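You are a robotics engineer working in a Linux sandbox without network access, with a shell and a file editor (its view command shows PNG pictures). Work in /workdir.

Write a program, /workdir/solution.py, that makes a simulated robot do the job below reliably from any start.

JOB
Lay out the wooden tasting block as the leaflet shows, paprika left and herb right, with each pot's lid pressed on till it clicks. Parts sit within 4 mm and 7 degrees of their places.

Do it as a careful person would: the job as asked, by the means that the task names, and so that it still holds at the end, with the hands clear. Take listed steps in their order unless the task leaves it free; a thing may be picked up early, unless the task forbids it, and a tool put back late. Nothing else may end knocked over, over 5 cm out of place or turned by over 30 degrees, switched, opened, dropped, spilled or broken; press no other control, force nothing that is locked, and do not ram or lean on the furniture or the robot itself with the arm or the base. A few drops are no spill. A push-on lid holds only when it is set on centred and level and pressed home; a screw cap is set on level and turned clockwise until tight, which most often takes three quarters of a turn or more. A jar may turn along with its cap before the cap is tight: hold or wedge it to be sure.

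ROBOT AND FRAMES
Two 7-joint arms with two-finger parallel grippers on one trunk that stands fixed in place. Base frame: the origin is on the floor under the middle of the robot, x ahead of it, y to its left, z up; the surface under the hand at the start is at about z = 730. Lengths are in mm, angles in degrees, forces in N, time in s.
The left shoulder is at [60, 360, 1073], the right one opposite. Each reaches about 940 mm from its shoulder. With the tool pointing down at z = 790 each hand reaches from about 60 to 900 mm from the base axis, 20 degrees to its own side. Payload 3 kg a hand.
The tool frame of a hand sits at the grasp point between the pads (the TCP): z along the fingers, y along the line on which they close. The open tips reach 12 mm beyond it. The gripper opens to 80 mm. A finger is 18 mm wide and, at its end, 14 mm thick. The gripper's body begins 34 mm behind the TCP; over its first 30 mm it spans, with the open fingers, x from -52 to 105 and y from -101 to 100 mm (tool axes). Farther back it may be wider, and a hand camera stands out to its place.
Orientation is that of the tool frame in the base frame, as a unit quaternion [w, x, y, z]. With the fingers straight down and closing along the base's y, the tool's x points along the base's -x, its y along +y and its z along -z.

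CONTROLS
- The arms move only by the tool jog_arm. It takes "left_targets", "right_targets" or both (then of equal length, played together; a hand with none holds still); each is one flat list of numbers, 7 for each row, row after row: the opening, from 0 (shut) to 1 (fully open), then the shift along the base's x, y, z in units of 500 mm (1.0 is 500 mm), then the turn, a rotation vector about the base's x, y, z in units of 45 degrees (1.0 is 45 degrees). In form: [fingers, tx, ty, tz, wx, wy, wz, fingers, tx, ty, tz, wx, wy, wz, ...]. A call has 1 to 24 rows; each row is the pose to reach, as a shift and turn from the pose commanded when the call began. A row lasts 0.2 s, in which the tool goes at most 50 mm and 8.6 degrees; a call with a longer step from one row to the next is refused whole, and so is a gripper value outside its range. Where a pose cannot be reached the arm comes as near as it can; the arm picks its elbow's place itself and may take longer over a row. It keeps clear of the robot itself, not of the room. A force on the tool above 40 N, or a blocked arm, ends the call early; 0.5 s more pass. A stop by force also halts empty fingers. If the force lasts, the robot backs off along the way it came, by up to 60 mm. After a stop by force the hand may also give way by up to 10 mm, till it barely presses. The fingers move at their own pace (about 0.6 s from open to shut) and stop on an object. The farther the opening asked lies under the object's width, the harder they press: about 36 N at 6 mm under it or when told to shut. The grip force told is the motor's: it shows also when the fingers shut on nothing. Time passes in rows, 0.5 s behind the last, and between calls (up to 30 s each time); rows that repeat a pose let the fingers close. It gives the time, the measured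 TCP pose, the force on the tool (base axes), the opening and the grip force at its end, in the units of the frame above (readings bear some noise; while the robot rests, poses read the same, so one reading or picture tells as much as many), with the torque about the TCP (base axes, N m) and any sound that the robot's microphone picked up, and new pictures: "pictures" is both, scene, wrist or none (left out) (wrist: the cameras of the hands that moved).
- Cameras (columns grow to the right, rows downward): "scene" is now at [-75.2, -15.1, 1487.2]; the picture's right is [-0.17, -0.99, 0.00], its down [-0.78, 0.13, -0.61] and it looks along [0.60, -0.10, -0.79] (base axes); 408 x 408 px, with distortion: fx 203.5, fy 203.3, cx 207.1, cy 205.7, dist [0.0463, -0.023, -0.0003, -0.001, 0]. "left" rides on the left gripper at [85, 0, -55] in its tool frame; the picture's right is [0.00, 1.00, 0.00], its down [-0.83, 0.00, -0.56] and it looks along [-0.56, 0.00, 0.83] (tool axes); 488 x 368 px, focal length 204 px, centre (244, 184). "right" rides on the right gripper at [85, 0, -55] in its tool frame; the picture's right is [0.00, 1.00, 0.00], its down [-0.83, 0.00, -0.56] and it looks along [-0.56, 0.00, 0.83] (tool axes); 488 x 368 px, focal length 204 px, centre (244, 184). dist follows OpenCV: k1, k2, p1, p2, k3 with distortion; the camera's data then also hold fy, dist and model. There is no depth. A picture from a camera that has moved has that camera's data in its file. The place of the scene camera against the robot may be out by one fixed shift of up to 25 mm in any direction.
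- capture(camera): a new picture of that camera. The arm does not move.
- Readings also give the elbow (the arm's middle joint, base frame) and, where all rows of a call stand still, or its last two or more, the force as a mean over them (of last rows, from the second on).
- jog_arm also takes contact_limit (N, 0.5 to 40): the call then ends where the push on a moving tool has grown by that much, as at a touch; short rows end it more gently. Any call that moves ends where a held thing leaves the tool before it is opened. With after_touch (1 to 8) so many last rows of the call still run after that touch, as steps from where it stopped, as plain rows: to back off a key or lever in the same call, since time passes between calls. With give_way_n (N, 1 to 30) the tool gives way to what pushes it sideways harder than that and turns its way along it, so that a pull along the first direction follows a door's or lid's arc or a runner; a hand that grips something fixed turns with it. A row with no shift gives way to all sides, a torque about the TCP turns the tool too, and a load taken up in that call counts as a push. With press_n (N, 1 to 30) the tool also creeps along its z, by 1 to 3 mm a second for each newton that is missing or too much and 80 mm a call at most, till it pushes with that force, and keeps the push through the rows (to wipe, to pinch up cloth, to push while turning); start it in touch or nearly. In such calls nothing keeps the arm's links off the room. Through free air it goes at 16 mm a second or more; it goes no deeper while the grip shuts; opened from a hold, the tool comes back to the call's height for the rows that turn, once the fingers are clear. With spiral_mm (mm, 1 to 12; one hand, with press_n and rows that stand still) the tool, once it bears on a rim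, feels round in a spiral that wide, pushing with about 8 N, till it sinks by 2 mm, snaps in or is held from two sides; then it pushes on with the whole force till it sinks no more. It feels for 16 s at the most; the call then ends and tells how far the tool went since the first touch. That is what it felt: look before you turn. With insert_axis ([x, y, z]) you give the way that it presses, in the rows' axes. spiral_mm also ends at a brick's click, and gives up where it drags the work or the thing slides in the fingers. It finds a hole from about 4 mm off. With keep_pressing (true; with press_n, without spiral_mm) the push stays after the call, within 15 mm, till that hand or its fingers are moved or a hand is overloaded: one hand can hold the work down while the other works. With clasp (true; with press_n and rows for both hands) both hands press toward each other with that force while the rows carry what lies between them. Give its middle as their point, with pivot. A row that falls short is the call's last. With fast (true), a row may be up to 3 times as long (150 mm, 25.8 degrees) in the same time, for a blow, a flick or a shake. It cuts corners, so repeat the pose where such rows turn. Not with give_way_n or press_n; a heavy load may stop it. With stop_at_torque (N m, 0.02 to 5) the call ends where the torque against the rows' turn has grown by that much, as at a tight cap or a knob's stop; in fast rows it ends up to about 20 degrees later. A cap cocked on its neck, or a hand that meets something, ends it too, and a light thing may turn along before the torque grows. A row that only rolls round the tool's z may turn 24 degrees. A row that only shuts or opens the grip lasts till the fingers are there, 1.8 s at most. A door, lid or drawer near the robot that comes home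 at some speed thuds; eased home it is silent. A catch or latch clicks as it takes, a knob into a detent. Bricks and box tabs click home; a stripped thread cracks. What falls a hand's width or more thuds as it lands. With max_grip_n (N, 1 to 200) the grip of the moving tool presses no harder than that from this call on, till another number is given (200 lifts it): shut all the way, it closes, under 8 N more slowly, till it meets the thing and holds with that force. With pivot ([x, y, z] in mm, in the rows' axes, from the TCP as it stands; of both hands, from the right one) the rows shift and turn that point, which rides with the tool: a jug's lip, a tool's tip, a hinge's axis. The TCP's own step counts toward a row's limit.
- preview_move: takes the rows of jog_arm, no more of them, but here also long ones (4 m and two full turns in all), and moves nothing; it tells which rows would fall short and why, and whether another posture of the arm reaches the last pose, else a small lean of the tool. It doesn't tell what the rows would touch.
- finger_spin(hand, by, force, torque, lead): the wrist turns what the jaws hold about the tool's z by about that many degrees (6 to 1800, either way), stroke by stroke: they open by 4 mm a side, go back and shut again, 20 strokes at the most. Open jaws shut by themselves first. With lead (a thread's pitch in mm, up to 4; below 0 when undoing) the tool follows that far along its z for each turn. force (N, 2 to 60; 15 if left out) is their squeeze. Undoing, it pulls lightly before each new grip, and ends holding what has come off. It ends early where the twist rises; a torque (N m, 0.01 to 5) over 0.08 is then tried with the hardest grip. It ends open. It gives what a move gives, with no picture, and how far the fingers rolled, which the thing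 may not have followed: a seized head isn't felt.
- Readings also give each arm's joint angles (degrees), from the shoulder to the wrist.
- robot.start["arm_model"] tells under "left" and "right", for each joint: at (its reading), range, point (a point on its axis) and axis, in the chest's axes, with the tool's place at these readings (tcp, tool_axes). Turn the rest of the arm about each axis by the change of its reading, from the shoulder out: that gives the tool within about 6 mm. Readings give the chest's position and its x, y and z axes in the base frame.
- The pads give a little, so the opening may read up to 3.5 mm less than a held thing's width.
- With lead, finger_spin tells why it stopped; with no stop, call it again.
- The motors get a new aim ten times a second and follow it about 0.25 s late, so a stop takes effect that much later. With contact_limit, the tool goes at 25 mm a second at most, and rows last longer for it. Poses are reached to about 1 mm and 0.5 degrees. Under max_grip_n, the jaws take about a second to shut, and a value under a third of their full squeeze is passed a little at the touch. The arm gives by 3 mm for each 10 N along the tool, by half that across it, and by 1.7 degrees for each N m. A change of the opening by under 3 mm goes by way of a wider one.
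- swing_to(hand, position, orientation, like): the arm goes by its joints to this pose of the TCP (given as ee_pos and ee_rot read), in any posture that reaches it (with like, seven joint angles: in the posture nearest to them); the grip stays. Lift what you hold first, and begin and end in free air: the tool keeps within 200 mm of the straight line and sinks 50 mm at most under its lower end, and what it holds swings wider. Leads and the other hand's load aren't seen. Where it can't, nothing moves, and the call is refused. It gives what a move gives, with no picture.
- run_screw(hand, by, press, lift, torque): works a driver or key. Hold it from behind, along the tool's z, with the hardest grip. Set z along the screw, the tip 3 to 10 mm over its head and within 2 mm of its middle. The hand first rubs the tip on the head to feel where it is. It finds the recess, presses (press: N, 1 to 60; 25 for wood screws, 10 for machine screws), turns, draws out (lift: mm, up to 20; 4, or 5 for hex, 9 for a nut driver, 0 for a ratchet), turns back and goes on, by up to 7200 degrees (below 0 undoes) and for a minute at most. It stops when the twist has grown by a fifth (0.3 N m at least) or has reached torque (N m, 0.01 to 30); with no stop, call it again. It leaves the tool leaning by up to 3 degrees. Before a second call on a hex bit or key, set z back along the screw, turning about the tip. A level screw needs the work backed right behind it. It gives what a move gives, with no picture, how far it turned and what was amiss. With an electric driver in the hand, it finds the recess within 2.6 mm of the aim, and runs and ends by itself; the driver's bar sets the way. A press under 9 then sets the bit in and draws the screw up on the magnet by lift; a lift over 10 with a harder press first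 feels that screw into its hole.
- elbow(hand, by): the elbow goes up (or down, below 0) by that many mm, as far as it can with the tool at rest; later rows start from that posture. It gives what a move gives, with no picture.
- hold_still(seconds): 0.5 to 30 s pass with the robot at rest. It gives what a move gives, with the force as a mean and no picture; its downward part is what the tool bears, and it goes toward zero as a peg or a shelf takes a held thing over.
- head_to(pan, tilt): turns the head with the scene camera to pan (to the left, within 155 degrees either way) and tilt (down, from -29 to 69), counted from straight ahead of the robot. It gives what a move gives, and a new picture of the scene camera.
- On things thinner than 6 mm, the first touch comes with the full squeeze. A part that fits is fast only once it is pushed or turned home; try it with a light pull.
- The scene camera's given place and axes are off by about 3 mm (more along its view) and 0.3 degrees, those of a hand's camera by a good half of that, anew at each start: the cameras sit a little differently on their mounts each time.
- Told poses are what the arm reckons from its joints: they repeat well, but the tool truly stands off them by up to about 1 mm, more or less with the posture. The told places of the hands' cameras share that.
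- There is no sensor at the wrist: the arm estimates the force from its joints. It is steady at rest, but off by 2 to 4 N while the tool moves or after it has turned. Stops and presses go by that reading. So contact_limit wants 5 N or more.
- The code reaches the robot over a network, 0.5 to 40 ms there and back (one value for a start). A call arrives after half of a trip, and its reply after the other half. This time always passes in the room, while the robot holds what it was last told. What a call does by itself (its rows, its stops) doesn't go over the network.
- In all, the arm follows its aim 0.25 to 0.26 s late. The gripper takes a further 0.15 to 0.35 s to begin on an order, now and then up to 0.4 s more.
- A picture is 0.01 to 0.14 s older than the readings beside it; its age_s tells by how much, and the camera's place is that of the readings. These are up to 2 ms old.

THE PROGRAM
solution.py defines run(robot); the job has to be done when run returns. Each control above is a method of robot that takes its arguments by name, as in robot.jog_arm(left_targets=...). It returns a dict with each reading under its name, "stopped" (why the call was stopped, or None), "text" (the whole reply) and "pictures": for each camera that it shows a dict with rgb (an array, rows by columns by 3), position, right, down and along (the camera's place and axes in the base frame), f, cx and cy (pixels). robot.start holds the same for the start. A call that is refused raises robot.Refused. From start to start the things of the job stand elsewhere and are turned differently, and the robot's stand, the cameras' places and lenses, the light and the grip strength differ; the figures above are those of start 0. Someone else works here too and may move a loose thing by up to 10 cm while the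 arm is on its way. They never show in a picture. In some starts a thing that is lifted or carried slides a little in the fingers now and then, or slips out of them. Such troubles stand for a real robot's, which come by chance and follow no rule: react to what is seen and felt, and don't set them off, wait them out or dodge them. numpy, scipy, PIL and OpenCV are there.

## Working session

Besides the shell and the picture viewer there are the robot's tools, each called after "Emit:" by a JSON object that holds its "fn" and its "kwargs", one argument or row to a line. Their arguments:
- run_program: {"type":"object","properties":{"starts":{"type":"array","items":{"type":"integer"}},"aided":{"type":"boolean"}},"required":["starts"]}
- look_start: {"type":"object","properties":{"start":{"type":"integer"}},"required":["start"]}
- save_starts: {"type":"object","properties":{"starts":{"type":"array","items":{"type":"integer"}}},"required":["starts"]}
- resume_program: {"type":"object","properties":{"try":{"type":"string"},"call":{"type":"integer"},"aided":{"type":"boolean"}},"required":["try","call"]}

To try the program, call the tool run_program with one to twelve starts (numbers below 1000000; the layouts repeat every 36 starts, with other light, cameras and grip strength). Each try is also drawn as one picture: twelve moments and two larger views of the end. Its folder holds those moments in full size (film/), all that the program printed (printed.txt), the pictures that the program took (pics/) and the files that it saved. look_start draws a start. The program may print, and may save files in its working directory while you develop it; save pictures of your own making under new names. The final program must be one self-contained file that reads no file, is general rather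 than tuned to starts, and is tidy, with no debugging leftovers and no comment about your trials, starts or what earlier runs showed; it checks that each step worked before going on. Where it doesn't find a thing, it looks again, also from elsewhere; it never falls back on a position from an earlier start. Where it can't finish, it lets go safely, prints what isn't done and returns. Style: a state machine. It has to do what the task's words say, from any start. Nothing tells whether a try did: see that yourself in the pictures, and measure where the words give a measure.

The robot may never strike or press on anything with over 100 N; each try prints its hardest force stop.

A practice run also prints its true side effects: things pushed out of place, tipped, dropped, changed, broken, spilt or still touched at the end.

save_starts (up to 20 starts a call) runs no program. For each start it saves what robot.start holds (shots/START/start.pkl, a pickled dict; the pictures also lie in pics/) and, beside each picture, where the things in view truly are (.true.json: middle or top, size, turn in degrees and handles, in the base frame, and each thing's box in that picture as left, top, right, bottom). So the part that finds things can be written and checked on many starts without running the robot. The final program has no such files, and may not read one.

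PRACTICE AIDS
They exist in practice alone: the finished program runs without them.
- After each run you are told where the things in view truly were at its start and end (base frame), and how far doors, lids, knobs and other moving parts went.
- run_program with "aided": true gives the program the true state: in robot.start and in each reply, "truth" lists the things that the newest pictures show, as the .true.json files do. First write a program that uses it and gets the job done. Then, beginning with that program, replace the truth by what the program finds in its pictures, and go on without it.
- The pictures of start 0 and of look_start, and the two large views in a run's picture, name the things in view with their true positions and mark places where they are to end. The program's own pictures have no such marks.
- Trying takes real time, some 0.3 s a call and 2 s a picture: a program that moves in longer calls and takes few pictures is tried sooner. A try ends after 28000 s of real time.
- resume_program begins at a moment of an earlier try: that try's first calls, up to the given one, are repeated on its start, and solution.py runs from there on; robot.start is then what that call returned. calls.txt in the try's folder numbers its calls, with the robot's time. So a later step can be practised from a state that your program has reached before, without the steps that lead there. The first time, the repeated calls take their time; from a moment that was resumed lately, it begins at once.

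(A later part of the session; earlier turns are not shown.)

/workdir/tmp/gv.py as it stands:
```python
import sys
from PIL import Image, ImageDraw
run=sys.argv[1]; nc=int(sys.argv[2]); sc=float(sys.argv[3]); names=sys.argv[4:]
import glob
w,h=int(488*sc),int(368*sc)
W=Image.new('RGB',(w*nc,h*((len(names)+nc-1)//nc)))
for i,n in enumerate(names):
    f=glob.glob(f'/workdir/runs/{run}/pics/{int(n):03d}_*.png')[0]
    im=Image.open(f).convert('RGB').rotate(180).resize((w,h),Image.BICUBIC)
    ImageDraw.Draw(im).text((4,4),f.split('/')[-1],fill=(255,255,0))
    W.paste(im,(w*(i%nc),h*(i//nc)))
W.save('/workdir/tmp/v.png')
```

View /workdir/runs/048_start359/film.png

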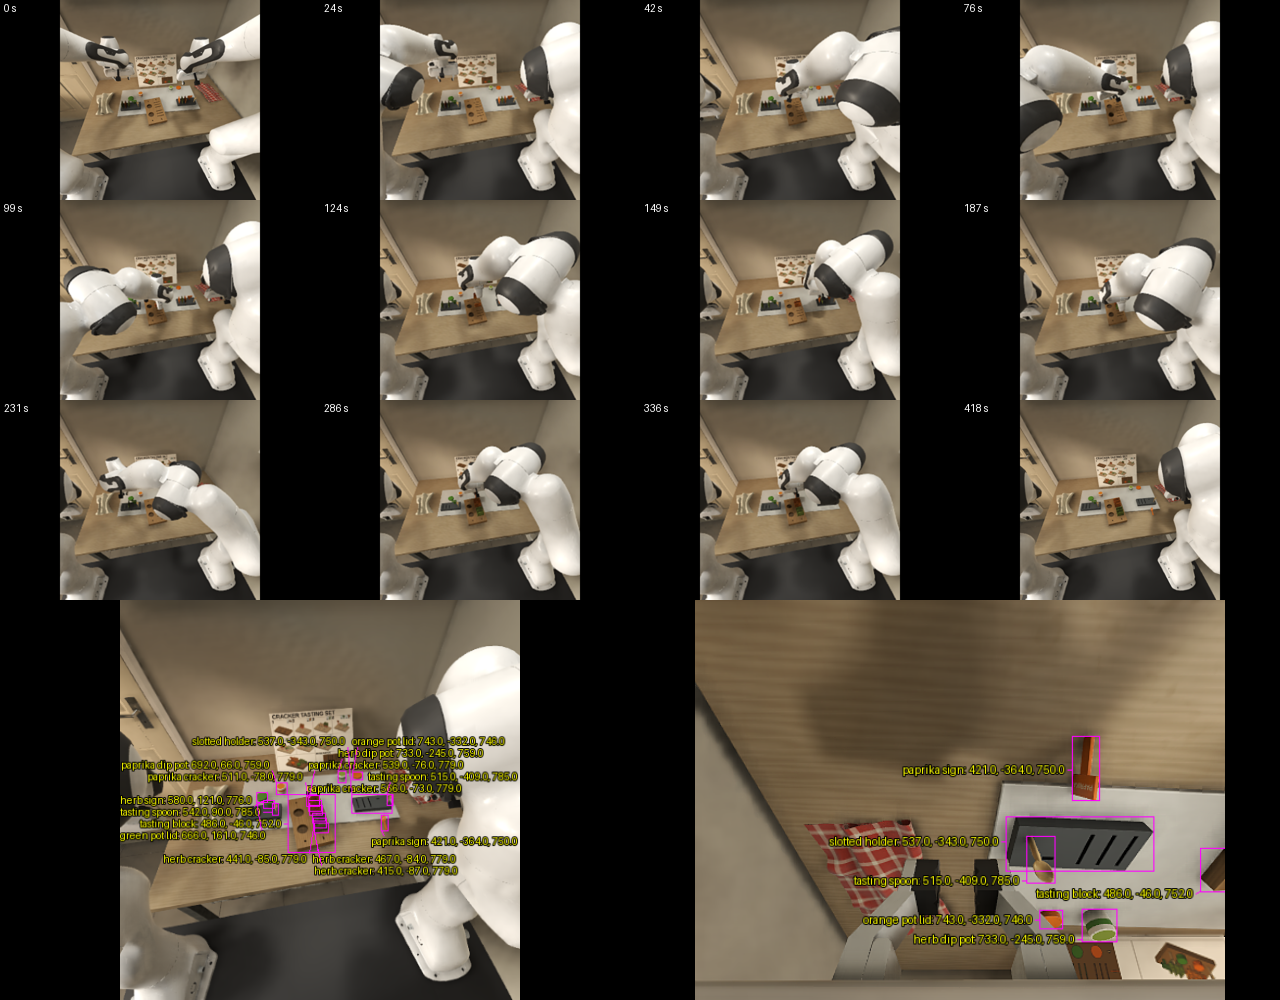

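```bash
cd /workdir; sed -n '175,300p' runs/048_start359/calls.txt | tr '\n' ';'; echo; ls runs/048_start359/pics/*.png | tail -14 | xargs -n1 basename | tr '\n' ' '; cat src/b_motion.py
```

```text
175 245.1 s swing_to;176 246.1 s hold_still;177 246.1 s capture;178 247.7 s jog_arm;179 247.7 s capture;180 248.7 s jog_arm;181 253.1 s jog_arm;182 254.2 s jog_arm;183 255.9 s jog_arm;184 255.9 s capture;185 257.3 s jog_arm;186 258.4 s jog_arm;187 264.0 s swing_to;188 265.0 s hold_still;189 265.1 s capture;190 266.8 s jog_arm;191 266.8 s capture;192 268.0 s jog_arm;193 270.3 s jog_arm;194 271.3 s jog_arm;195 272.8 s jog_arm;196 274.5 s jog_arm;197 277.9 s swing_to;198 278.9 s hold_still;199 278.9 s capture;200 280.7 s jog_arm;201 280.7 s capture;202 281.7 s jog_arm;203 284.6 s jog_arm;204 286.3 s jog_arm;205 287.2 s jog_arm;206 289.8 s jog_arm;207 290.9 s jog_arm;208 291.8 s jog_arm;209 294.0 s jog_arm;210 295.3 s jog_arm;211 296.2 s jog_arm;212 298.1 s jog_arm;213 299.5 s jog_arm;214 300.4 s jog_arm;215 302.3 s jog_arm;216 303.6 s jog_arm;217 304.5 s jog_arm;218 306.1 s jog_arm;219 307.3 s jog_arm;220 308.2 s jog_arm;221 310.2 s jog_arm;222 311.5 s jog_arm;223 312.4 s jog_arm;224 314.4 s jog_arm;225 315.7 s jog_arm;226 316.8 s jog_arm;227 318.7 s jog_arm;228 320.0 s jog_arm;229 320.9 s jog_arm;230 322.6 s jog_arm;231 323.7 s jog_arm;232 324.6 s jog_arm;233 326.5 s jog_arm;234 327.9 s jog_arm;235 329.4 s jog_arm;236 331.1 s jog_arm;237 332.0 s swing_to;238 333.0 s hold_still;239 333.0 s capture;240 334.8 s jog_arm;241 334.8 s capture;242 335.8 s jog_arm;243 338.8 s jog_arm;244 340.5 s jog_arm;245 341.4 s jog_arm;246 343.9 s jog_arm;247 345.0 s jog_arm;248 345.9 s jog_arm;249 348.0 s jog_arm;250 349.3 s jog_arm;251 350.2 s jog_arm;252 352.4 s jog_arm;253 353.7 s jog_arm;254 354.6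 s jog_arm;255 356.7 s jog_arm;256 358.0 s jog_arm;257 358.9 s jog_arm;258 360.6 s jog_arm;259 361.7 s jog_arm;260 362.6 s jog_arm;261 364.8 s jog_arm;262 366.1 s jog_arm;263 367.0 s jog_arm;264 369.1 s jog_arm;265 370.4 s jog_arm;266 371.6 s jog_arm;267 373.6 s jog_arm;268 374.9 s jog_arm;269 375.9 s jog_arm;270 377.5 s jog_arm;271 378.6 s jog_arm;272 379.5 s jog_arm;273 381.7 s jog_arm;274 383.1 s jog_arm;275 384.6 s jog_arm;276 386.3 s jog_arm;277 389.2 s swing_to;278 390.2 s swing_to;279 391.2 s hold_still;280 392.9 s jog_arm;281 397.7 s jog_arm;282 398.9 s jog_arm;283 400.6 s jog_arm;284 402.1 s jog_arm;285 404.2 s jog_arm;286 406.3 s jog_arm;287 408.0 s jog_arm;288 409.7 s jog_arm;289 411.3 s jog_arm;290 412.2 s jog_arm;291 416.0 s swing_to;292 417.4 s swing_to;293 418.5 s hold_still;
182_right.png 184_right.png 190_right.png 196_right.png 198_right.png 208_right.png 210_right.png 215_right.png 221_right.png 223_right.png 232_right.png 234_right.png 275_right.png 277_right.png from a_geometry import *


# ---------------------------------------------------------------------------------------------- moving

PARKING = {"left": (400.0, 500.0, 910.0), "right": (400.0, -500.0, 910.0)}


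class Setback(Exception):
    """A step did not work out as planned."""


class Refusal(Setback):
    """The robot refused a call, and nothing moved."""


class Body:
    """The robot and its newest readings."""

    def __init__(self, robot):
        self.robot = robot
        self.reading = robot.start
        self.clicks = 0
        chest = shift(*robot.start["chest position"])
        chest[:3, :3] = Rotation.from_matrix(np.array(robot.start["chest axes"]).T).as_matrix()
        self.arms = {name: Arm(self, name, Kinematics(robot.start["arm_model"][name], chest)) for name in HANDS}

    def call(self, control, **arguments):
        try:
            reply = getattr(self.robot, control)(**arguments)
        except self.robot.Refused as refusal:
            raise Refusal(f"{control} was refused: {refusal}") from refusal
        self.reading = {**self.reading, **reply}
        self.clicks += "snap" in str(reply.get("heard"))
        return reply


class Arm:
    """An arm with its hand. The bias corrects the places that it tells, the mount those of its camera."""

    TRAVEL_Z = 910.0

    def __init__(self, body, name, kinematics):
        self.body, self.name, self.kinematics = body, name, kinematics
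        self.bias, self.mount = np.eye(4), np.eye(4)
        self.asked_opening = 80.0
        self.aim = self.pose
        self.parking = tool_pose(PARKING[name])

    @property
    def pose(self):
        w, x, y, z = self.body.reading[self.name + "_ee_rot"]
        pose = shift(*self.body.reading[self.name + "_ee_pos"])
        pose[:3, :3] = Rotation.from_quat([x, y, z, w]).as_matrix()
        return self.bias @ pose

    @property
    def joints(self):
        return np.array(self.body.reading[self.name + "_joint angles"], float)

    @property
    def opening(self):
        return self.body.reading[self.name + "_opening"]

    @property
    def parked(self):
        return distance(self.pose, self.parking) < 10

    def correct(self, bias, mount):
        self.bias, self.aim, self.mount = bias @ self.bias, bias @ self.aim, self.mount @ mount

    def jog(self, poses, **options):
        """Pass through the poses, one a row, in one call. Rows count from the pose last asked for."""
        start, rows = self.aim, []
        for pose in poses:
            rows += [self.asked_opening / 80, *(pose[:3, 3] - start[:3, 3]) / 500, *rotation_between(start, pose) / 45]
        reply = self.body.call("jog_arm", **{self.name + "_targets": [float(v) for v in rows]}, **options)
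        if "on the row's line" in (reply["stopped"] or ""):
            along = unit(poses[-1][:3, 3] - start[:3, 3])
            self.aim = shift(*along * (along @ (self.pose[:3, 3] - start[:3, 3]))) @ start
        else:
            self.aim = self.pose if reply["stopped"] or "press_n" in options else poses[-1]
        return reply

    def line(self, goal, step=25.0, **options):
        """Go straight to a nearby pose; the reply tells whether the move was stopped."""
        start = self.aim
        spin = rotation_between(start, goal)
        count = min(23, int(max(distance(start, goal) / step, np.linalg.norm(spin) / 6)) + 1)
        poses = []
        for share in np.linspace(0, 1, count + 1)[1:]:
            pose = shift(*(start[:3, 3] + share * (goal[:3, 3] - start[:3, 3])))
            pose[:3, :3] = Rotation.from_rotvec(share * spin, degrees=True).as_matrix() @ start[:3, :3]
            poses.append(pose)
        return self.jog(poses + poses[-1:], **options)

    def go(self, goal, step=25.0, **options):
        """Go straight to a nearby pose through free air."""
        for _ in range(2):
            reply = self.line(goal, step, **options)
            if reply["stopped"]:
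                raise Setback(f"the {self.name} hand was stopped: {reply['stopped']}")
            if distance(self.pose, goal) < 3:
                return
            self.aim = self.pose
        raise Setback(f"the {self.name} hand fell short")

    def touch(self, goal, force, step=2.5, beyond=6.0):
        """Go down to a pose, and a little beyond, till the hand bears on something; gives the height left."""
        reply = self.line(shift(z=-beyond - 0.4 * (force - 8)) @ goal, step, contact_limit=force)
        if "left the tool" in (reply["stopped"] or ""):
            raise Setback(f"the {self.name} hand lost its hold")
        return self.pose[2, 3] - goal[2, 3]

    def ease_off(self):
        """Stop pressing on whatever keeps the fingertips short of their aim."""
        short = (inverse(self.pose) @ self.aim)[2, 3]
        if short > 1:
            self.line(self.aim @ shift(z=-short))

    def rise(self, height, step=20.0):
        if self.aim[2, 3] < height - 3:
            self.go(shift(z=height - self.aim[2, 3]) @ self.aim, step)

    def set_opening(self, opening, **options):
        self.asked_opening = opening
        return self.jog([self.aim], **options)

    def swing(self, joints, pose=None):
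        pose = self.kinematics.forward(joints)[0] if pose is None else pose
        x, y, z, w = Rotation.from_matrix(pose[:3, :3]).as_quat()
        reply = self.body.call("swing_to", hand=self.name, position=(inverse(self.bias) @ pose)[:3, 3].tolist(),
                               orientation=[float(v) for v in (w, x, y, z)], like=[float(v) for v in joints])
        self.aim = self.pose if reply["stopped"] else pose
        if reply["stopped"]:
            raise Setback(f"the {self.name} arm was stopped: {reply['stopped']}")

    def unfold(self):
        """From any posture to one with the elbow ahead and inward, which all later moves keep."""
        x, y, z = self.aim[:3, 3]
        if abs(y) > 510:
            self.go(shift(480 - x, 300 * np.sign(y) - y, max(0.0, 960 - z)) @ self.aim)
        self.swing(np.array([15.0 if self.name == "right" else 0.0, 12, 0, 104, 0, 64, 15]))
        self.swing(self.kinematics.solve(self.pose), self.pose)

    def route(self, goal):
        """Poses on the straight way to the goal and their joint angles, turning the way that takes least effort."""
        joints = self.kinematics.solve(goal)
        if joints is None:
            raise Setback(f"the {self.name} hand cannot reach that far")
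        first, last = (np.r_[pose[:3, 3], tool_angles(pose)] for pose in (self.pose, goal))
        ways = []
        for extra in (0, 360, -360):
            keys = np.linspace(first, last + [0, 0, 0, extra, 0, 0], 9)[1:-1]
            poses = [self.kinematics.drawn_in(tool_pose(key[:3], *key[3:])) for key in keys]
            ways.append([(pose, self.kinematics.solve(pose)) for pose in poses] + [(goal, joints)])
        return min(ways, key=self.effort)

    def effort(self, way):
        return np.abs(np.diff([self.joints] + [joints for _, joints in way if joints is not None], axis=0)).sum()

    def keeps_to(self, way):
        """Whether one swing to the end of a way stays close to all of it."""
        end = way[-1][1]
        for share, (pose, _) in zip(np.linspace(0, 1, len(way) + 1)[1:], way[:-1]):
            passed = self.kinematics.forward(self.joints + share * (end - self.joints))[0]
            if distance(passed, pose) > 45 or passed[2, 3] < pose[2, 3] - 10 or passed[:3, 2] @ pose[:3, 2] < 0.99:
                return False
        return True

    def follow(self, way):
        while way:
            stops = [i for i, (_, joints) in enumerate(way[:-1])
                     if joints is not None and self.kinematics.slack(joints) > 4 and joints[3] > 45] + [len(way) - 1]
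            stop = max((i for i in stops if self.keeps_to(way[:i + 1])), default=stops[0])
            self.swing(way[stop][1], way[stop][0])
            way = way[stop + 1:]

    def travel(self, goal):
        """Up to a height that clears everything, then across to the goal, which lies at least that high.
        The arm comes to rest there, since a picture is a little older than the pose that is told with it."""
        self.rise(self.TRAVEL_Z)
        try:
            self.follow(self.route(goal))
        except Refusal:
            self.unfold()
            self.follow(self.route(goal))
        self.body.call("hold_still", seconds=0.5)

    def above(self, pose):
        return shift(z=max(0.0, self.TRAVEL_Z - pose[2, 3])) @ pose

    def vantages(self, target, height=925.0):
        """Three poses at one point, as nearly over a target as the arm reaches, that see it from three sides."""
        ahead = target[:2, 3] - self.kinematics.shoulder[:2]
        bearing = np.degrees(np.arctan2(ahead[1], ahead[0]))
        for back in range(15, 600, 15):
            x, y = target[:2, 3] - back * unit(ahead)
            poses = [tool_pose((x, y, height), bearing + side) for side in (-65, 0, 65)]
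            if all(self.kinematics.strain(pose) < 8 for pose in poses):
                return poses
        raise Setback(f"the {self.name} hand cannot look there")
```

```bash
cd /workdir; cat src/c_plan.py; cat tmp/dev.py
```

```text
from e_scene import *


# ---------------------------------------------------------------------------------------------- planning

# Per kind: the height of the grasp point over the foot, and the part's width between the pads there.
GRASP_HEIGHT = {"cracker": 59.0, "sign": 56.0, "spoon": 60.0, "pot": 33.0, "lid": 13.5}
GRASP_WIDTH = {"cracker": 3.2, "sign": 4.0, "spoon": 8.0, "pot": 44.0, "lid": 50.5}
# The yaws at which the fingers close on a part's faces; a round part has one on every side.
FACE_YAWS = {"cracker": (90, 270), "sign": (0, 180), "spoon": (0, 180), **dict.fromkeys(ROUND, range(0, 360, 15))}
# Where a part can be pinched as it lies: the point, the part's axis along which the fingers close, the width.
PINCHES = {
    "cracker": [((0, y, z), 0, 3.2) for y in (-18, 0, 18) for z in (10, 18, 33, 49, 57)]
    + [((0, 0, z), 1, 54.0) for z in (12, 18, 33, 49, 55)] + [((0, y, 33.5), 2, 67.0) for y in (-13, 0, 13)],
    "sign": [((0, 0, z), axis, width) for z in (11, 18, 25) for axis, width in ((0, 14.0), (1, 4.0))]
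    + [((x, 0, 52), 1, 4.0) for x in (-13, 0, 13)] + [((0, 0, 52), 0, 42.0), ((0, 0, 32), 2, 64.0)],
    "spoon": [((0, 0, z), 0, 8.0) for z in (12, 20, 30, 44)] + [((0, 0, 69), 0, 20.0)],
    "pot": [((0, 0, 8), 0, 44.0)],
    "lid": [],
}
MEETING_POINT = (520.0, 0.0, 970.0)


@dataclass(eq=False)
class Place:
    """Where a part is to stand, in the frame of the thing that takes it (the board, to set it down a while)."""
    kind: str
    flavour: str | None
    carrier: Thing
    local: np.ndarray

    @property
    def pose(self):
        return self.carrier.pose @ self.local

    @property
    def depth(self):
        return DEPTH.get(self.carrier.kind, 0.0)

    def takes(self, part):
        return part.kind == self.kind and (part.flavour == self.flavour or None in (part.flavour, self.flavour))


def leaflet_places(scene):
    """The places of all parts, in the leaflet's order."""
    places = []
    for kind, flavour in STEPS:
        if kind == "lid":
            pot = next(pot for pot in scene.all("pot") if pot.flavour == flavour)
            places.append(Place(kind, flavour, pot, shift(z=HEIGHT["pot"] - DEPTH["pot"])))
        else:
            side = -1 if flavour == "paprika" else 1
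            places += [Place(kind, flavour, scene.block, shift(side * x, y, -DEPTH["block"]))
                       for x, y, *_ in BLOCK_OPENINGS[kind]]
    return places


@dataclass
class Grasp:
    """The tool's pose in a part's frame, the part's width between the pads, and what the grasp's oddness costs.
    The fingers come wider open by room, and may stop short by slack. Only a plain grasp can put a part in."""
    pose: np.ndarray
    width: float
    cost: float
    plain: bool = True
    room: float = 0.0
    slack: float = 3.5

    @property
    def open_to_take(self):
        return min(80.0, self.width + min(14.0, 3 * self.width) + self.room)

    @property
    def open_to_leave(self):
        return self.width + min(8.0, 2 * self.width)


@dataclass
class Transfer:
    """One hand takes a part to a place, and spins it on the way. Putting it in has failed so many times."""
    cost: float
    arm: Arm = None
    part: Thing = None
    place: Place = None
    grasp: Grasp = None
    spin: float = 0.0
    failures: int = 0

    @property
    def take(self):
        return self.part.pose @ self.grasp.pose

    @property
    def put(self):
        return self.place.pose @ turn("z", self.spin) @ self.grasp.pose

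    @property
    def holding(self):
        return max(1.0, self.grasp.width - 5) < self.arm.opening < 1.04 * self.grasp.width + 0.7

    @property
    def may_face_back(self):
        return self.part.kind == "spoon" and self.part.tumbled and self.grasp.plain


def lifted(pose, height):
    """A tool's pose, moved up in the plane of its pads."""
    return shift(*height * unit(UP - pose[2, 1] * pose[:3, 1])) @ pose


def tips_below(tilt):
    """How far the fingertips of a tilted hand reach below its grasp point."""
    return 12 * np.cos(np.radians(tilt)) + 9.5 * abs(np.sin(np.radians(tilt)))


def plain_grasps(kind):
    """Ways to hold an upright part, the plainest first."""
    found, height, width = [], GRASP_HEIGHT[kind], GRASP_WIDTH[kind]
    if kind in ROUND:
        for tilt in (0, 8, -8, 16, -16, 24, -24, 32, -32, 40, -40, 46, -46, 52, -52):
            tips = tips_below(tilt) - tips_below(0) if kind == "lid" else 0.0
            offsets = [(0, 0), (4, 0)] + [(0, 6)] * (abs(tilt) > 30)
            offsets += [(4, 6), (5, 9)] * (kind == "pot" and abs(tilt) > 35)
            for up, back in offsets:
                pose = tool_pose((-back * np.sign(tilt), 0, height + tips + up), 0, tilt)
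                found.append(Grasp(pose, width, abs(tilt) + 2 * up + 1.5 * back))
    else:
        asides = {"cracker": (0, 12, -12), "sign": (0, 9, -9), "spoon": (0,)}[kind]
        tilts = 0, 8, -8, 16, -16, 23, -23, 30, -30, 36, -36
        for yaw, tilt, up, aside in product(FACE_YAWS[kind], tilts, (0, 4, 8), asides):
            pose = turn("z", yaw) @ tool_pose((aside, 0, height + up), 0, tilt)
            found.append(Grasp(pose, width, abs(tilt) + 1.5 * up + abs(aside)))
    return sorted(found, key=lambda grasp: grasp.cost)


def takeover_grasps(kind):
    """Ways to take a part from the other hand: by its top, or a thin one by its side or foot, to pass it back."""
    side = 18 * (kind == "cracker")
    tops = [(abs(tilt) + 2 * up, (0, 0, GRASP_HEIGHT[kind] + up), tilt)
            for tilt in (0, 16, -16, 30, -30) for up in (0, 5)]
    others = [(90, (-side, 0, 13), 90), (100, (0, 0, 8), 180), (110, (-side, 0, 10), 125), (120, (side, 0, 10), -125),
              (130, (-side, 0, 33), 90), (160, (-side, 0, 56), 90), (170, (side, 0, 56), -90)]
    return [Grasp(turn("z", yaw) @ tool_pose(point, 0, tilt), GRASP_WIDTH[kind], cost, abs(tilt) < 90, room=16)
            for cost, point, tilt in tops + others * (kind in THIN) for yaw in FACE_YAWS[kind]]


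GRASPS = {kind: plain_grasps(kind) for kind in THIN + ROUND}
TAKEOVERS = {kind: takeover_grasps(kind) for kind in THIN + ROUND}


def pose_cost(arm, pose, opening, obstacles):
    """What it costs to bring the tool down to a pose; infinity where it would not get there untouched."""
    if arm.kinematics.spare_reach(pose) < 3:
        return np.inf
    fingers, body = gripper_gaps(pose, opening, obstacles, BOARD_Z)
    if fingers < 2 or body < 4:
        return np.inf
    strain = arm.kinematics.strain(pose)
    if strain < np.inf and lean_of(pose) < 155:
        body = min(body, arm.kinematics.wrist_gap(pose, obstacles))
    return np.inf if body < 4 else max(0.0, 4 - fingers) * 2 + max(0.0, 14 - body) * 1.5 + strain


def best_spin(arm, grasp, pose, spins, opening, obstacles):
    """The cheapest of some spins (None for any) that make no difference to a part at a pose, and its cost."""
    ahead = np.degrees(np.arctan2(*(pose[:2, 3] - arm.kinematics.shoulder[:2])[::-1]))
    stride = 5 if lean_of(grasp.pose) < 145 else 15
    spins = spins or [(0.0, ahead - tool_angles(pose @ grasp.pose)[0] + spin) for spin in range(0, 360, stride)]
    best = np.inf, None
    options = [(extra + 0.02 * abs(wrap(tool_angles(pose @ turn("z", spin) @ grasp.pose)[0] - ahead)), spin)
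               for extra, spin in spins]
    for extra, spin in sorted(options):
        if extra < best[0]:
            cost = extra + pose_cost(arm, pose @ turn("z", spin) @ grasp.pose, opening, obstacles)
            if cost < best[0]:
                best = cost, spin
    return best


def near(points, pose):
    return points[np.linalg.norm(points[:, :2] - pose[:2, 3], axis=1) < 330]


def spins_to_take(part):
    """A round part may be taken from any side, but a leaning one only near its two level sides."""
    if part.kind in THIN:
        return [(0.0, 0)]
    downhill = np.degrees(np.arctan2(part.pose[2, 1], part.pose[2, 0]))
    spins = [(abs(aside) / 2, downhill + side + aside) for side in (0, 180) for aside in (0, 10, -10, 20, -20)]
    return None if lean_of(part.pose) < 8 else spins


def spins_to_leave(place):
    return None if place.kind in ROUND or not place.depth else [(0.0, 0)] + [(40.0, 180)] * (place.kind == "cracker")


def plan_direct(arms, part, place, obstacles, limit=np.inf):
    """The cheapest way to take a part to a place in one go; one without an arm if none is under the limit."""
    at_start, at_goal = near(obstacles, part.pose), near(obstacles, place.pose)
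    best = Transfer(limit)
    for grasp, arm in product(GRASPS[part.kind], arms):
        cost = grasp.cost + 3 * arm.parked
        if cost < best.cost:
            taking, first = best_spin(arm, grasp, part.pose, spins_to_take(part), grasp.open_to_take, at_start)
            if cost + taking < best.cost:
                leaving, last = best_spin(arm, grasp, place.pose, spins_to_leave(place), grasp.open_to_leave, at_goal)
                if cost + taking + leaving < best.cost:
                    spun = replace(grasp, pose=turn("z", first) @ grasp.pose)
                    best = Transfer(cost + taking + leaving, arm, part, place, spun, last - first)
    return best


def plan_onward(transfers, places, obstacles):
    """The way to the first of some places that a part reaches with the hand and grasp of any of some transfers."""
    for place, transfer in product(places, transfers):
        cost, spin = best_spin(transfer.arm, transfer.grasp, place.pose, spins_to_leave(place),
                               transfer.grasp.open_to_leave, near(obstacles, place.pose))
        if cost < np.inf:
            return replace(transfer, cost=cost, place=place, spin=spin)
    return None


def pinches(part):
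    """Ways to pinch a part from above as it lies, each with the pose to which the tool must be free to go.
    From there it feels its way on, so that the tips find the surface under a flat part."""
    for point, axis, width in PINCHES[part.kind]:
        closing = part.pose[:3, axis]
        level = width > 5 and abs(closing[2]) < min(0.75, 10 / width)
        yaw, bank = np.degrees([np.arctan2(-closing[0], closing[1]), 0.0 if level else np.arcsin(closing[2])])
        for side, tilt, short, room in product((1, -1), (0, 14, -14, 28, -28, 42, -42), (0, 5, 9, 13, 17), (8, 0)):
            if abs(bank) < 50:
                tool = tool_pose(apply(part.pose, point), yaw + 90 * (1 - side), tilt, side * bank)
                cost = 0.6 * abs(tilt) + 0.5 * abs(bank) + short - room
                grasp = inverse(part.pose) @ tool @ shift(z=-min(short, 4))
                yield Grasp(grasp, width, cost, False, room, max(short, 4)), tool @ shift(z=-short)


def takeovers(kind, grasp):
    """The grasps with which the other hand keeps clear of one that holds a part; on a round one they cross."""
    hand = apply(grasp.pose, gripper_points(grasp.open_to_leave))
    for other in TAKEOVERS[kind]:
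        _, parallel, alongside = (other.pose[:3, :3] * grasp.pose[:3, :3]).sum(0)
        if alongside < 0.5 and (kind in THIN or abs(parallel) < 0.14):
            if min(gripper_gaps(other.pose, other.open_to_take, hand)) > 6:
                yield other


def plan_pinch(arms, part, place, obstacles, limit):
    """The cheapest way to pick a part up as it lies, for the other hand to take it over."""
    obstacles, own, best = near(obstacles, part.pose), apply(part.pose, POINTS[part.kind]), Transfer(limit)
    for grasp, free in sorted(pinches(part), key=lambda item: item[0].cost):
        if grasp.cost + 60 >= best.cost:
            break
        path = (lifted(part.pose @ grasp.pose, height) for height in (0, 12, 24, 36))
        if (all(min(gripper_gaps(pose, grasp.open_to_take, own)) > 2.5 for pose in path)
                and gripper_gaps(free, grasp.width, obstacles)[0] > 0.5):
            missed = sum(distance(free, miss) < 25 and angle_between(free, miss) < 10 for miss in part.misses)
            for arm in arms:
                cost = grasp.cost + 60 + 30 * missed + pose_cost(arm, free, grasp.open_to_take, obstacles)
                following = next(takeovers(part.kind, grasp), None) if cost < best.cost else None
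                if following and cost + following.cost / 2 < best.cost:
                    best = Transfer(cost + following.cost / 2, arm, part, place, grasp)
    return best


def meeting_pose(*transfers):
    """A pose of a part in free air at which two hands, each from its own side, hold it with ease."""
    turns = Rotation.from_quat(np.random.default_rng(0).normal(size=(6000, 4))).as_matrix()
    awkwardness = 0.0
    for transfer in transfers:
        tools, easy = turns @ transfer.grasp.pose[:3, :3], [0.25, 0.8 * transfer.arm.kinematics.inward, -0.55]
        awkwardness += (np.abs(tools[:, 2, 1]) > 0.8) - tools[:, :, 2] @ easy
    for rotation in turns[np.argsort(awkwardness)[:200]]:
        pose = shift(*MEETING_POINT)
        pose[:3, :3] = rotation
        if all(transfer.arm.kinematics.strain(pose @ transfer.grasp.pose @ shift(z=-back)) < 5
               for transfer in transfers for back in (0, 90)):
            return pose
    raise Setback("the hands cannot meet")


def plan_takeover(transfer, arm, places, obstacles):
    """How another hand takes a part over: so that it can put it in one of some places, or else can pass it back."""
    options = [replace(transfer, arm=arm, grasp=grasp) for grasp in takeovers(transfer.part.kind, transfer.grasp)]
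    return (plan_onward([option for option in options if option.grasp.plain], places, obstacles)
            or next((option for option in options if not option.grasp.plain), None))


def resting_places(scene, arms, part):
    """Free spots for a part on the board and just before it, first those that both hands reach best."""
    obstacles = scene.obstacles(part)
    spots = [shift(x, y) for x, y, _ in patch(BOARD_SIZE[0] - 80, BOARD_SIZE[1] - 70, 0, 35)]
    spots += [shift(x, -BOARD_SIZE[1] / 2 - 50, TABLE_Z - BOARD_Z) for x in np.linspace(-280, 280, 9)]
    places = [Place(part.kind, part.flavour, scene.board, spot) for spot in spots]
    places = [place for place in places if np.linalg.norm(obstacles[:, :2] - place.pose[:2, 3], axis=1).min() > 42]
    return sorted(places, key=lambda place: -min(arm.kinematics.spare_reach(tool_pose(place.pose[:3, 3]))
                                                 for arm in arms))


def easiest(arms, frames, position, yaws):
    """An arm, and its poses at a position in each of some frames, at the one of some yaws that it takes most easily."""
    ways = [(arm, [frame @ tool_pose(position, yaw) for frame in frames]) for arm, yaw in product(arms, yaws)]
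    return min(ways, key=lambda way: sum(map(way[0].kinematics.strain, way[1])) + 3 * way[0].parked)


def surroundings(scene, part):
    """All other things, and the ground around a part."""
    floor = patch(170, 170, 0, 4) + part.middle[:3, 3]
    return np.vstack([scene.obstacles(part), np.c_[floor[:, :2], scene.ground(floor, part)]])


def plan_drag(scene, arms, part):
    """An arm, the pose at which its fingertips rest on a part, and the way along which the part gains most room:
    from walls beside it, and from tall things that the hand would meet."""
    obstacles = near(surroundings(scene, part), part.pose)
    own = apply(part.pose, np.vstack([box_points(*box) for box in BOXES[part.kind]]))
    x, y, _ = part.middle[:3, 3]
    top = own[np.linalg.norm(own[:, :2] - [x, y], axis=1) < 10, 2].max()
    walls, tall = (obstacles[obstacles[:, 2] > height] for height in (own[:, 2].min() + 5, top + 25))
    low, high = np.array(BOXES[part.kind], float).transpose(1, 0, 2)
    ways = {bearing: 36 * turn("z", bearing)[:3, 0] for bearing in range(0, 360, 30)}

    def room(way):
        gaps = (box_gaps(apply(inverse(part.pose), walls - share * way), low, high).min() for share in (0.3, 0.6, 1))
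        return sum(gaps) + 2 * np.linalg.norm(tall[:, :2] - way[:2] - [x, y], axis=1).min(initial=140)

    roomiest = sorted(ways, key=lambda bearing: -room(ways[bearing]))[:4]
    for tilt, bearing, ahead in product((0, -15, 15, -30, 30), roomiest, (0, 0.17)):
        for side, arm in product((0, 180, 90, 270), sorted(arms, key=lambda arm: arm.parked)):
            start = tool_pose([x, y, top + tips_below(tilt)] + ahead * ways[bearing], bearing + side, tilt)
            if all(pose_cost(arm, pose, 4, obstacles) < np.inf for pose in (start, shift(*ways[bearing]) @ start)):
                return arm, start, ways[bearing]
    return None


def plan(scene, arms, part, place):
    """The next transfer that brings a part to its place: straight there, or by way of a rest or the other hand."""
    obstacles = surroundings(scene, part) if part.astray else scene.obstacles(part)
    upright = lean_of(part.pose) < (50 if part.kind in THIN else 8)
    best = plan_direct(arms, part, place, obstacles) if upright else Transfer(np.inf)
    if part.astray:
        pinch = plan_pinch(arms, part, place, obstacles, best.cost)
        best = pinch if pinch.arm else best
    if part.kind in ROUND and best.cost > 45:
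        for rest in resting_places(scene, arms, part)[:16]:
            onward = plan_direct(arms, Thing(part.kind, part.flavour, rest.pose), place, obstacles, best.cost - 25)
            if onward.arm:
                first = plan_direct(arms, part, rest, obstacles, 2 * (best.cost - 25 - onward.cost))
                if first.arm:
                    best = replace(first, cost=first.cost / 2 + 25 + onward.cost)
    return best


def yaw_of(pose):
    return np.degrees(np.arctan2(pose[1, 0], pose[0, 0]))


import pickle, time, traceback
LOG, CALLS, NOTES = [], [], []
CUR = {'state': '', 'job': None}
def note(*a):
    j = CUR['job']
    NOTES.append('%6.1f #%d ' % (j.body.reading['time_s'], len(CALLS)) + ' '.join(str(x) for x in a))
def fmt(p):
    return '(%.1f %.1f %.1f y%.1f l%.1f)' % (*p[:3, 3], yaw_of(p), lean_of(p))
class Proxy:
    def __init__(s, r): s._r = r; s.start = r.start; s.Refused = r.Refused
    def __getattr__(s, n):
        f = getattr(s._r, n)
        def g(**k):
            r = f(**k); CALLS.append((n, k, {a: b for a, b in r.items() if a not in ('pictures', 'truth')}))
            if n == 'capture':
                P = dict(r['pictures'][k['camera']]); j = CUR['job']
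                P['tag'] = CUR['state']; P['truth'] = r.get('truth'); P['t'] = j.body.reading['time_s']; P['call'] = len(CALLS)
                if k['camera'] != 'scene':
                    arm = j.body.arms[k['camera']]
                    P['ee'] = arm.pose[:3, 3]; P['R'] = arm.pose[:3, :3]; P['opening'] = arm.opening; P['hand'] = arm.name; P['mount'] = arm.mount; P['bias'] = arm.bias
                    P['things'] = [(t.kind, t.flavour, t.pose, t.lost, t.held, j.scene.things.index(t.carrier) if t.carrier in j.scene.things else None) for t in j.scene.things]
                LOG.append(P)
            if r.get('heard'): note('  HEARD', r['heard'])
            if r.get('stopped') and 'as much as was asked' not in r['stopped']: note('  STOPPED', r['stopped'])
            return r
        return g
def _wrap_state(name):
    f = getattr(Job, name)
    def g(self):
        t = self.transfer
        CUR['state'] = name + (' %s' % t.part if t and t.part and name not in ('choose', 'inspect', 'seek', 'finish', 'sight', 'straighten', 'drag', 'centre') else '')
        note(CUR['state'].upper(), 'pic', len(LOG))
        try: r = f(self)
        except Setback as e:
            note('  SETBACK', e); raise
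        if name in ('choose', 'divert') and r.name in ('APPROACH', 'CARRY'):
            t = self.transfer
            note('  plan', t.part, t.arm.name, 'cost %.0f' % t.cost, 'tilt %.0f' % tool_angles(t.take)[1], 'from', fmt(t.part.pose), 'to', t.place.carrier, fmt(t.place.pose), 'spin %.0f' % t.spin, '' if t.grasp.plain else 'PINCH w%.0f at %s' % (t.grasp.width, t.grasp.pose[:3, 3].round()))
        if name == 'take_over':
            t = self.transfer; note('  taken', t.arm.name, t.grasp.plain, t.grasp.pose[:3, 3].round(), 'op', t.arm.opening, self.partner.arm.opening, 'F', self.body.reading[t.arm.name + '_wrist_force'])
        if name == 'grasp': note('  held op', self.transfer.arm.opening)
        if name == 'calibrate':
            for a in self.arms: note('  mount', a.name, np.round(a.bias[:3, 3], 1), np.round(a.mount[:3, 3], 2), np.round(rotation_between(np.eye(4), a.mount), 2))
        if name in ('take_stock', 'seek'):
            for t in self.scene.things:
                if name == 'take_stock' and t.carrier is None or t.lost or t.astray: note('   ', t, fmt(t.pose), 'LOST' * bool(t.lost))
        return r
    setattr(Job, name, g)
for _s in State:
    if _s.name != 'DONE': _wrap_state(_s.name.lower())
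_try_at = Scene.try_at
def _ta(self, thing, pose, views):
    r = _try_at(self, thing, pose, views)
    if not CUR['state'].startswith(('survey', 'take_stock')):
        d = inverse(pose) @ r[0].pose
        note('    fit', thing, len(views), 'n%d s%.2f l%.2f d%.2f a%.2f' % (r[0].count, r[0].support, r[0].last_support, r[0].doubt, r[1]), 'move %.1f %.1f %.2f' % (d[0, 3], d[1, 3], yaw_of(d)), fmt(r[0].pose))
    return r
Scene.try_at = _ta
_search = Silhouettes.search
def _ss(self, area, likely):
    r = _search(self, area, likely); note('    silhouette', self.kind, len(self.views), 'q%.2f' % r[1], fmt(r[0]), 'seat' * any(r[0] is p for p in likely)); return r
Silhouettes.search = _ss
_confirm = Scene.confirm
def _cf(self, thing, views):
    r = _confirm(self, thing, views)
    if thing.kind in THIN: note('    confirm', thing, r, '%.2f' % self.share(thing, views))
    return r
Scene.confirm = _cf
_lean = Scene.cracker_lean
def _ln(self, part, views):
    r = _lean(self, part, views); tr = [min(x['tilt'], 180 - x['tilt']) for P in LOG[-3:] for x in P.get('truth') or [] if 'cracker' in x['name'] and np.linalg.norm(x['centre'] - part.middle[:3, 3]) < 8]
    note('    lean', part, part.local[0, 3], r, 'true', tr[-1:]); return r
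Scene.cracker_lean = _ln
_slean = Scene.spoon_lean
def _sl(self, part, views):
    r = _slean(self, part, views); tr = [x['tilt'] for P in LOG[-9:] for x in P.get('truth') or [] if 'spoon' in x['name'] and np.linalg.norm(x['centre'] - part.middle[:3, 3]) < 8]
    note('    lean', part, part.local[0, 3], r, 'true', tr[-1:]); return r
Scene.spoon_lean = _sl
_touch = Arm.touch
def _tc(self, goal, force, step=2.5, **k):
    r = _touch(self, goal, force, step, **k); note('    touch', force, 'left %.1f' % r, 'op', self.opening); return r
Arm.touch = _tc
def run(robot):
    t0 = time.process_time()
    job = Job(Proxy(robot)); CUR['job'] = job
    try: job.run()
    except Exception:
        print(traceback.format_exc()[-900:])
    finally:
        note('END cpu %.0f' % (time.process_time() - t0))
        open('notes.txt', 'w').write('\n'.join(NOTES) + '\n')
        pickle.dump(LOG, open('log.pkl', 'wb')); pickle.dump(CALLS, open('calls.pkl', 'wb'))
_bm = bowl_match
def bowl_match(view, pose):
    r = _bm(view, pose); note('    bowl %.3f' % r); return r
_pd = plan_drag
def plan_drag(scene, arms, part):
    r = _pd(scene, arms, part); note('    drag plan', part, fmt(part.middle), r and (r[0].name, fmt(r[1]), r[2].round())); return r
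```

```bash
cd /workdir; python3 tmp/gv.py 048_start359 3 1.3 221 223 232 234 275 277; cat src/a_geometry.py; cat runs/048_start359/pics/277_right.json
```

```text
"""Lay out the cracker tasting block as its leaflet shows.

Lengths are in mm and angles in degrees. A pose is a 4 x 4 matrix. A part's frame has its origin in the
middle of its foot; the frame of the block or of a holder has it in the middle of the top face, with x to
the right and y to the back as the leaflet draws them.
"""
from collections import Counter
from copy import copy
from dataclasses import dataclass, field, replace
from enum import Enum, auto
from itertools import product

import cv2
import numpy as np
from scipy.ndimage import gaussian_filter1d, maximum_filter, maximum_filter1d
from scipy.spatial.transform import Rotation

HANDS = ("left", "right")
FLAVOURS = ("paprika", "herb")
UP = np.array([0, 0, 1.0])

# ---------------------------------------------------------------------------------------------- the set

TABLE_Z, BOARD_Z = 730.0, 740.0
BOARD_SIZE = (720.0, 320.0)
BLOCK_SIZE = (260.0, 150.0, 24.0)
HOLDER_SIZE = (170.0, 75.0, 20.0)
THIN, ROUND = ("cracker", "sign", "spoon"), ("pot", "lid")

# Openings in the block's herb half (the paprika half mirrors it) and in a holder: x, y, width, length.
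BLOCK_OPENINGS = {"cracker": [(22, 35, 4.6, 56.6), (48, 35, 4.6, 56.6), (74, 35, 4.6, 56.6)],
                  "sign": [(108, 35, 15.2, 5.2)], "pot": [(45, -38, 45.7, 45.7)], "spoon": [(104, -38, 9.2, 9.2)]}
HOLDER_OPENINGS = {"cracker": [(-67, 0, 4.6, 56.6), (-39, 0, 4.6, 56.6), (-11, 0, 4.6, 56.6)],
                   "sign": [(34, 18, 15.2, 5.2)], "spoon": [(67, -18, 9.2, 9.2)]}
# How deep a part goes into the block or a holder, and a lid on to its pot.
DEPTH = {"block": 18.0, "holder": 16.0, "pot": 7.0}

# The leaflet's steps after the first, which is the block itself.
STEPS = [("cracker", "paprika"), ("cracker", "herb"), ("sign", "paprika"), ("sign", "herb"), ("pot", "paprika"),
         ("pot", "herb"), ("lid", "paprika"), ("lid", "herb"), ("spoon", "paprika"), ("spoon", "herb")]


# ---------------------------------------------------------------------------------------------- poses

def turn(axis, angle):
    pose = np.eye(4)
    pose[:3, :3] = Rotation.from_euler(axis, angle, degrees=True).as_matrix()
    return pose


def shift(x=0.0, y=0.0, z=0.0):
    pose = np.eye(4)
    pose[:3, 3] = x, y, z
    return pose


def planar(x, y, z, yaw):
    return shift(x, y, z) @ turn("z", yaw)


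def inverse(pose):
    return np.linalg.inv(pose)


def apply(pose, points):
    return np.asarray(points, float) @ pose[:3, :3].T + pose[:3, 3]


def unit(vectors):
    return vectors / np.maximum(np.linalg.norm(vectors, axis=-1, keepdims=True), 1e-9)


def wrap(angle):
    return (angle + 180.0) % 360.0 - 180.0


def rotation_between(start, end):
    return Rotation.from_matrix(end[:3, :3] @ start[:3, :3].T).as_rotvec(degrees=True)


def angle_between(start, end):
    return float(np.linalg.norm(rotation_between(start, end)))


def lean_of(pose):
    return np.degrees(np.arccos(np.clip(pose[2, 2], -1, 1)))


def distance(a, b):
    return float(np.linalg.norm(a[:3, 3] - b[:3, 3]))


def tool_pose(position, yaw=0.0, tilt=0.0, bank=0.0):
    """Fingers down, with the camera behind them when facing along yaw; tilt swings the tips ahead, bank aside."""
    return shift(*position) @ turn("ZXY", [yaw, bank, 180.0 - tilt])


def tool_angles(pose):
    yaw, bank, pitch = Rotation.from_matrix(pose[:3, :3]).as_euler("ZXY", degrees=True)
    return yaw, wrap(180.0 - pitch), bank


def box_points(low, high, spacing=5.0):
    """Points on the faces of a box."""
    axes = [np.linspace(a, b, int(np.ceil((b - a) / spacing)) + 1) for a, b in zip(low, high)]
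    grid = np.stack(np.meshgrid(*axes, indexing="ij"), -1).reshape(-1, 3)
    return grid[(np.isclose(grid, low) | np.isclose(grid, high)).any(1)]


def cylinder_points(radius, low, high, spacing=4.0):
    angles = np.linspace(0, 2 * np.pi, max(8, int(2 * np.pi * radius / spacing)), endpoint=False)
    ring = np.c_[np.cos(angles), np.sin(angles), np.zeros_like(angles)] * radius
    return np.vstack([ring + [0, 0, z] for z in np.linspace(low, high, int((high - low) / spacing) + 2)])


def slab_box(size):
    return (-size[0] / 2, -size[1] / 2, -size[2]), (size[0] / 2, size[1] / 2, 0)


# Each kind of thing as boxes (low and high corner) that enclose it, as a slimmer shape that pictures show,
# and as the points that a hand must keep clear of.
HEIGHT = {"cracker": 67.0, "sign": 64.0, "spoon": 82.0, "pot": 38.0, "lid": 11.5}
RADIUS = {"pot": 21.8, "lid": 25.3}
BOXES = {"board": [], "block": [slab_box(BLOCK_SIZE)], "holder": [slab_box(HOLDER_SIZE)],
         "cracker": [((-1.6, -27, 0), (1.6, 27, 67))],
         "sign": [((-7, -2, 0), (7, 2, 40)), ((-21, -2, 40), (21, 2, 64))],
         "spoon": [((-4, -4, 0), (4, 4, 58)), ((-10.5, -4, 60), (10.5, 3, 76)), ((-4, -4, 76), (4, 0, 82))],
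         "pot": [((-20, -20, 0), (20, 20, 38))], "lid": [((-24, -24, 0), (24, 24, 12))]}
SHAPES = {"cracker": [((-1.4, -23, 0.5), (1.4, 23, 5)), ((-1.4, -26.5, 5), (1.4, 26.5, 62)),
                      ((-1.4, -23, 62), (1.4, 23, 66.5))],
          "sign": BOXES["sign"],
          "spoon": [((-3.2, -3.2, 0), (3.2, 3.2, 58)), ((-9, -2.5, 58), (9, 2.5, 77)), ((-5, -2, 77), (5, 2, 82))]}
# The leaflet leans behind the board: its pose in the board's frame, and its box.
LEAFLET = shift(0, 174, -10) @ turn("x", 63.3), (-215, 0, 0), (215, 300, 0)
POINTS = {"board": apply(LEAFLET[0], box_points(*LEAFLET[1:], 10.0)),
          "pot": cylinder_points(22, 0, 38), "lid": cylinder_points(25.5, 0, 12),
          **{kind: box_points(*BOXES[kind][0], 7.0) for kind in ("block", "holder")},
          **{kind: np.vstack([box_points(*box, 4.0) for box in BOXES[kind]]) for kind in THIN}}


def overturned(kind):
    """A part's pose when it is turned end for end, in the frame that it had before."""
    return shift(z=HEIGHT[kind]) @ turn("x" if kind == "cracker" else "y", 180)


# ---------------------------------------------------------------------------------------------- the arms

def gripper_boxes(opening):
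    """The hand as boxes in the tool frame: low corners, high corners, and how many of them are fingers."""
    half = opening / 2
    fingers = [((-9.5, half, -8), (9.5, half + 14.5, 12)), ((-10, half + 6, -12), (10, half + 17.5, -8)),
               ((-11, half + 8, -17), (11, half + 21, -12)), ((-13, half + 9, -34), (13, half + 27, -17))]
    fingers += [((a[0], -b[1], a[2]), (b[0], -a[1], b[2])) for a, b in fingers]
    body = [((-19, -102, -52), (19, 102, -34)), ((-31, -105, -125), (31, 105, -50)),
            ((72, -19, -86), (108, 19, -46)), ((25, -9, -102), (80, 9, -64)), ((-54, -19, -88), (-28, 19, -42)),
            ((-75, -75, -270), (75, 75, -115))]
    low, high = np.array(fingers + body, float).transpose(1, 0, 2)
    return low, high, len(fingers)


def gripper_points(opening):
    low, high, count = gripper_boxes(opening)
    return np.vstack([box_points(*box, 6.0 if i < count else 15.0) for i, box in enumerate(zip(low, high))])


def box_gaps(points, low, high):
    """The distance from each box to the nearest point."""
    if not len(points):
        return np.full(len(low), np.inf)
    outside = np.maximum(low[:, None] - points, points - high[:, None])
    return (np.linalg.norm(np.maximum(outside, 0), axis=2) + np.minimum(outside.max(2), 0)).min(1)


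def gripper_gaps(pose, opening, points, floor=-np.inf):
    """The room that the fingers and the body of a hand leave to the points, and the body to the floor."""
    low, high, count = gripper_boxes(opening)
    local = apply(inverse(pose), points)
    gaps = box_gaps(local[(np.abs(local[:, :2]) < 140).all(1) & (local[:, 2] < 45)], low, high)
    up = pose[2, :3]
    lowest = pose[2, 3] + np.minimum(low * up, high * up).sum(1)
    return gaps[:count].min(), min(gaps[count:].min(), lowest[count:].min() - floor)


class Kinematics:
    """One arm's joints. Postures keep the elbow swung inward, away from the walls and shelves."""

    SWIVEL = 22.0

    def __init__(self, model, chest):
        self.rest = np.array(model["at"], float)
        self.limits = np.array(model["range"], float)
        self.points = apply(chest, model["point"])
        self.axes = unit(np.array(model["axis"], float) @ chest[:3, :3].T)
        self.tool = shift(*apply(chest, model["tcp"]))
        self.tool[:3, :3] = chest[:3, :3] @ Rotation.from_matrix(np.array(model["tool_axes"]).T).as_matrix()
        self.shoulder = self.points[0]
        self.inward = -np.sign(self.shoulder[1])
        self.solved = {}
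        wrist = self.points[4] - self.tool[:3, 3]
        self.wrist_back = -wrist @ self.tool[:3, 2]
        self.wrist_aside = np.sqrt(wrist @ wrist - self.wrist_back ** 2)
        self.span = np.linalg.norm(self.points[3] - self.shoulder) + np.linalg.norm(self.points[4] - self.points[3])

    def spare_reach(self, pose):
        """How far the arm is from being fully stretched at this pose."""
        direction = pose[:3, 2]
        home = self.shoulder - pose[:3, 3] + self.wrist_back * direction
        return self.span - np.linalg.norm(home - self.wrist_aside * unit(home - (home @ direction) * direction))

    def drawn_in(self, pose):
        """A pose, moved toward the shoulder as far as it takes to reach it with a bent elbow."""
        return shift(*unit(self.shoulder - pose[:3, 3])[:2] * 1.2 * max(0.0, 20 - self.spare_reach(pose))) @ pose

    def forward(self, joints):
        """The tool's pose, and each joint's point and axis."""
        turns = Rotation.from_rotvec(self.axes * (joints - self.rest)[:, None], degrees=True).as_matrix()
        chain, link = np.eye(4), np.eye(4)
        points, axes = np.empty((7, 3)), np.empty((7, 3))
        for i, (point, rotation) in enumerate(zip(self.points, turns)):
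            points[i], axes[i] = chain[:3, :3] @ point + chain[:3, 3], chain[:3, :3] @ self.axes[i]
            link[:3, :3], link[:3, 3] = rotation, point - rotation @ point
            chain = chain @ link
        return chain @ self.tool, points, axes

    def elbow_axes(self, wrist):
        along = unit(wrist - self.shoulder)
        side = unit(np.cross([0, 0, 1.0], along))
        return side * self.inward, np.cross(along, side)

    def swivel(self, joints):
        _, points, _ = self.forward(joints)
        side, up = self.elbow_axes(points[4])
        return np.degrees(np.arctan2((points[3] - self.shoulder) @ side, (points[3] - self.shoulder) @ up))

    def solve(self, pose):
        """Joint angles for a pose, or None where it is out of reach."""
        key = tuple(np.round(np.r_[pose[:3, 3], 100 * pose[:3, 2]]))
        if key not in self.solved:
            self.solved[key] = self.aim(pose[:3, 3], pose[:3, 2])
        if self.solved[key] is None:
            return None
        joints = self.solved[key].copy()
        reached, _, axes = self.forward(joints)
        middle = self.limits[6].mean()
        joints[6] = middle + wrap(joints[6] + rotation_between(reached, pose) @ axes[6] - middle)
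        return joints

    def aim(self, position, direction):
        """The first six joints bring the fingers to a position and direction; the last only rolls them."""
        ahead = position - self.shoulder
        bearing = np.degrees(np.arctan2(ahead[1] * self.inward, ahead[0]))
        joints = np.array([bearing + 35, 40, -40, 100, 25, 55, 0], float)
        swivel = np.radians(self.SWIVEL)
        for _ in range(40):
            pose, points, axes = self.forward(joints)
            side, up = self.elbow_axes(points[4])
            normal = side * np.cos(swivel) - up * np.sin(swivel)
            error = np.r_[(position - pose[:3, 3]) / 300, direction - pose[:3, 2],
                          (self.shoulder - points[3]) @ normal / 300]
            if np.abs(error).max() < 5e-4:
                return joints if joints[3] > 30 else None
            share = (points[3] - self.shoulder) @ (points[4] - self.shoulder) / np.sum((points[4] - self.shoulder) ** 2)
            moves = np.cross(axes, points[3] - points) * (np.arange(7) < 3)[:, None]
            moves -= share * np.cross(axes, points[4] - points) * (np.arange(7) < 4)[:, None]
            jacobian = np.c_[np.cross(axes, pose[:3, 3] - points) / 300, np.cross(axes, pose[:3, 2]),
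                             moves @ normal / 300][:6].T
            step = np.degrees(np.linalg.solve(jacobian.T @ jacobian + 1e-5 * np.eye(6), jacobian.T @ error))
            joints[:6] += step * min(1.0, 20.0 / np.abs(step).max())
        return None

    def slack(self, joints):
        return np.minimum(joints - self.limits[:, 0], self.limits[:, 1] - joints).min()

    def wrist_gap(self, pose, points):
        """The room that the wrist's housing, a drum round the sixth axis, leaves to the points."""
        _, centres, axes = self.forward(self.solve(pose))
        offsets = points - centres[4]
        return np.linalg.norm(offsets - np.outer((offsets @ axes[5]).clip(-90, 10), axes[5]), axis=1).min() - 54

    def strain(self, pose):
        """What a pose costs: nothing when it is easy, more near a limit, infinity when out of reach."""
        joints = self.solve(pose) if self.spare_reach(pose) > 3 else None
        if joints is None:
            return np.inf
        slack = self.slack(joints)
        if slack < 10 or joints[3] < 39:
            return np.inf
        return max(0.0, 25 - slack) * 0.6 + max(0.0, 58 - joints[3]) * 0.8
{"position": [511.1, -78.1, 899.9], "right": [-0.0884, 0.9961, -0.0005], "down": [0.8248, 0.0735, 0.5606], "along": [0.5584, 0.0491, -0.8281], "f": 203.6, "cx": 244.0, "cy": 184.0, "age_s": 0.108}
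```

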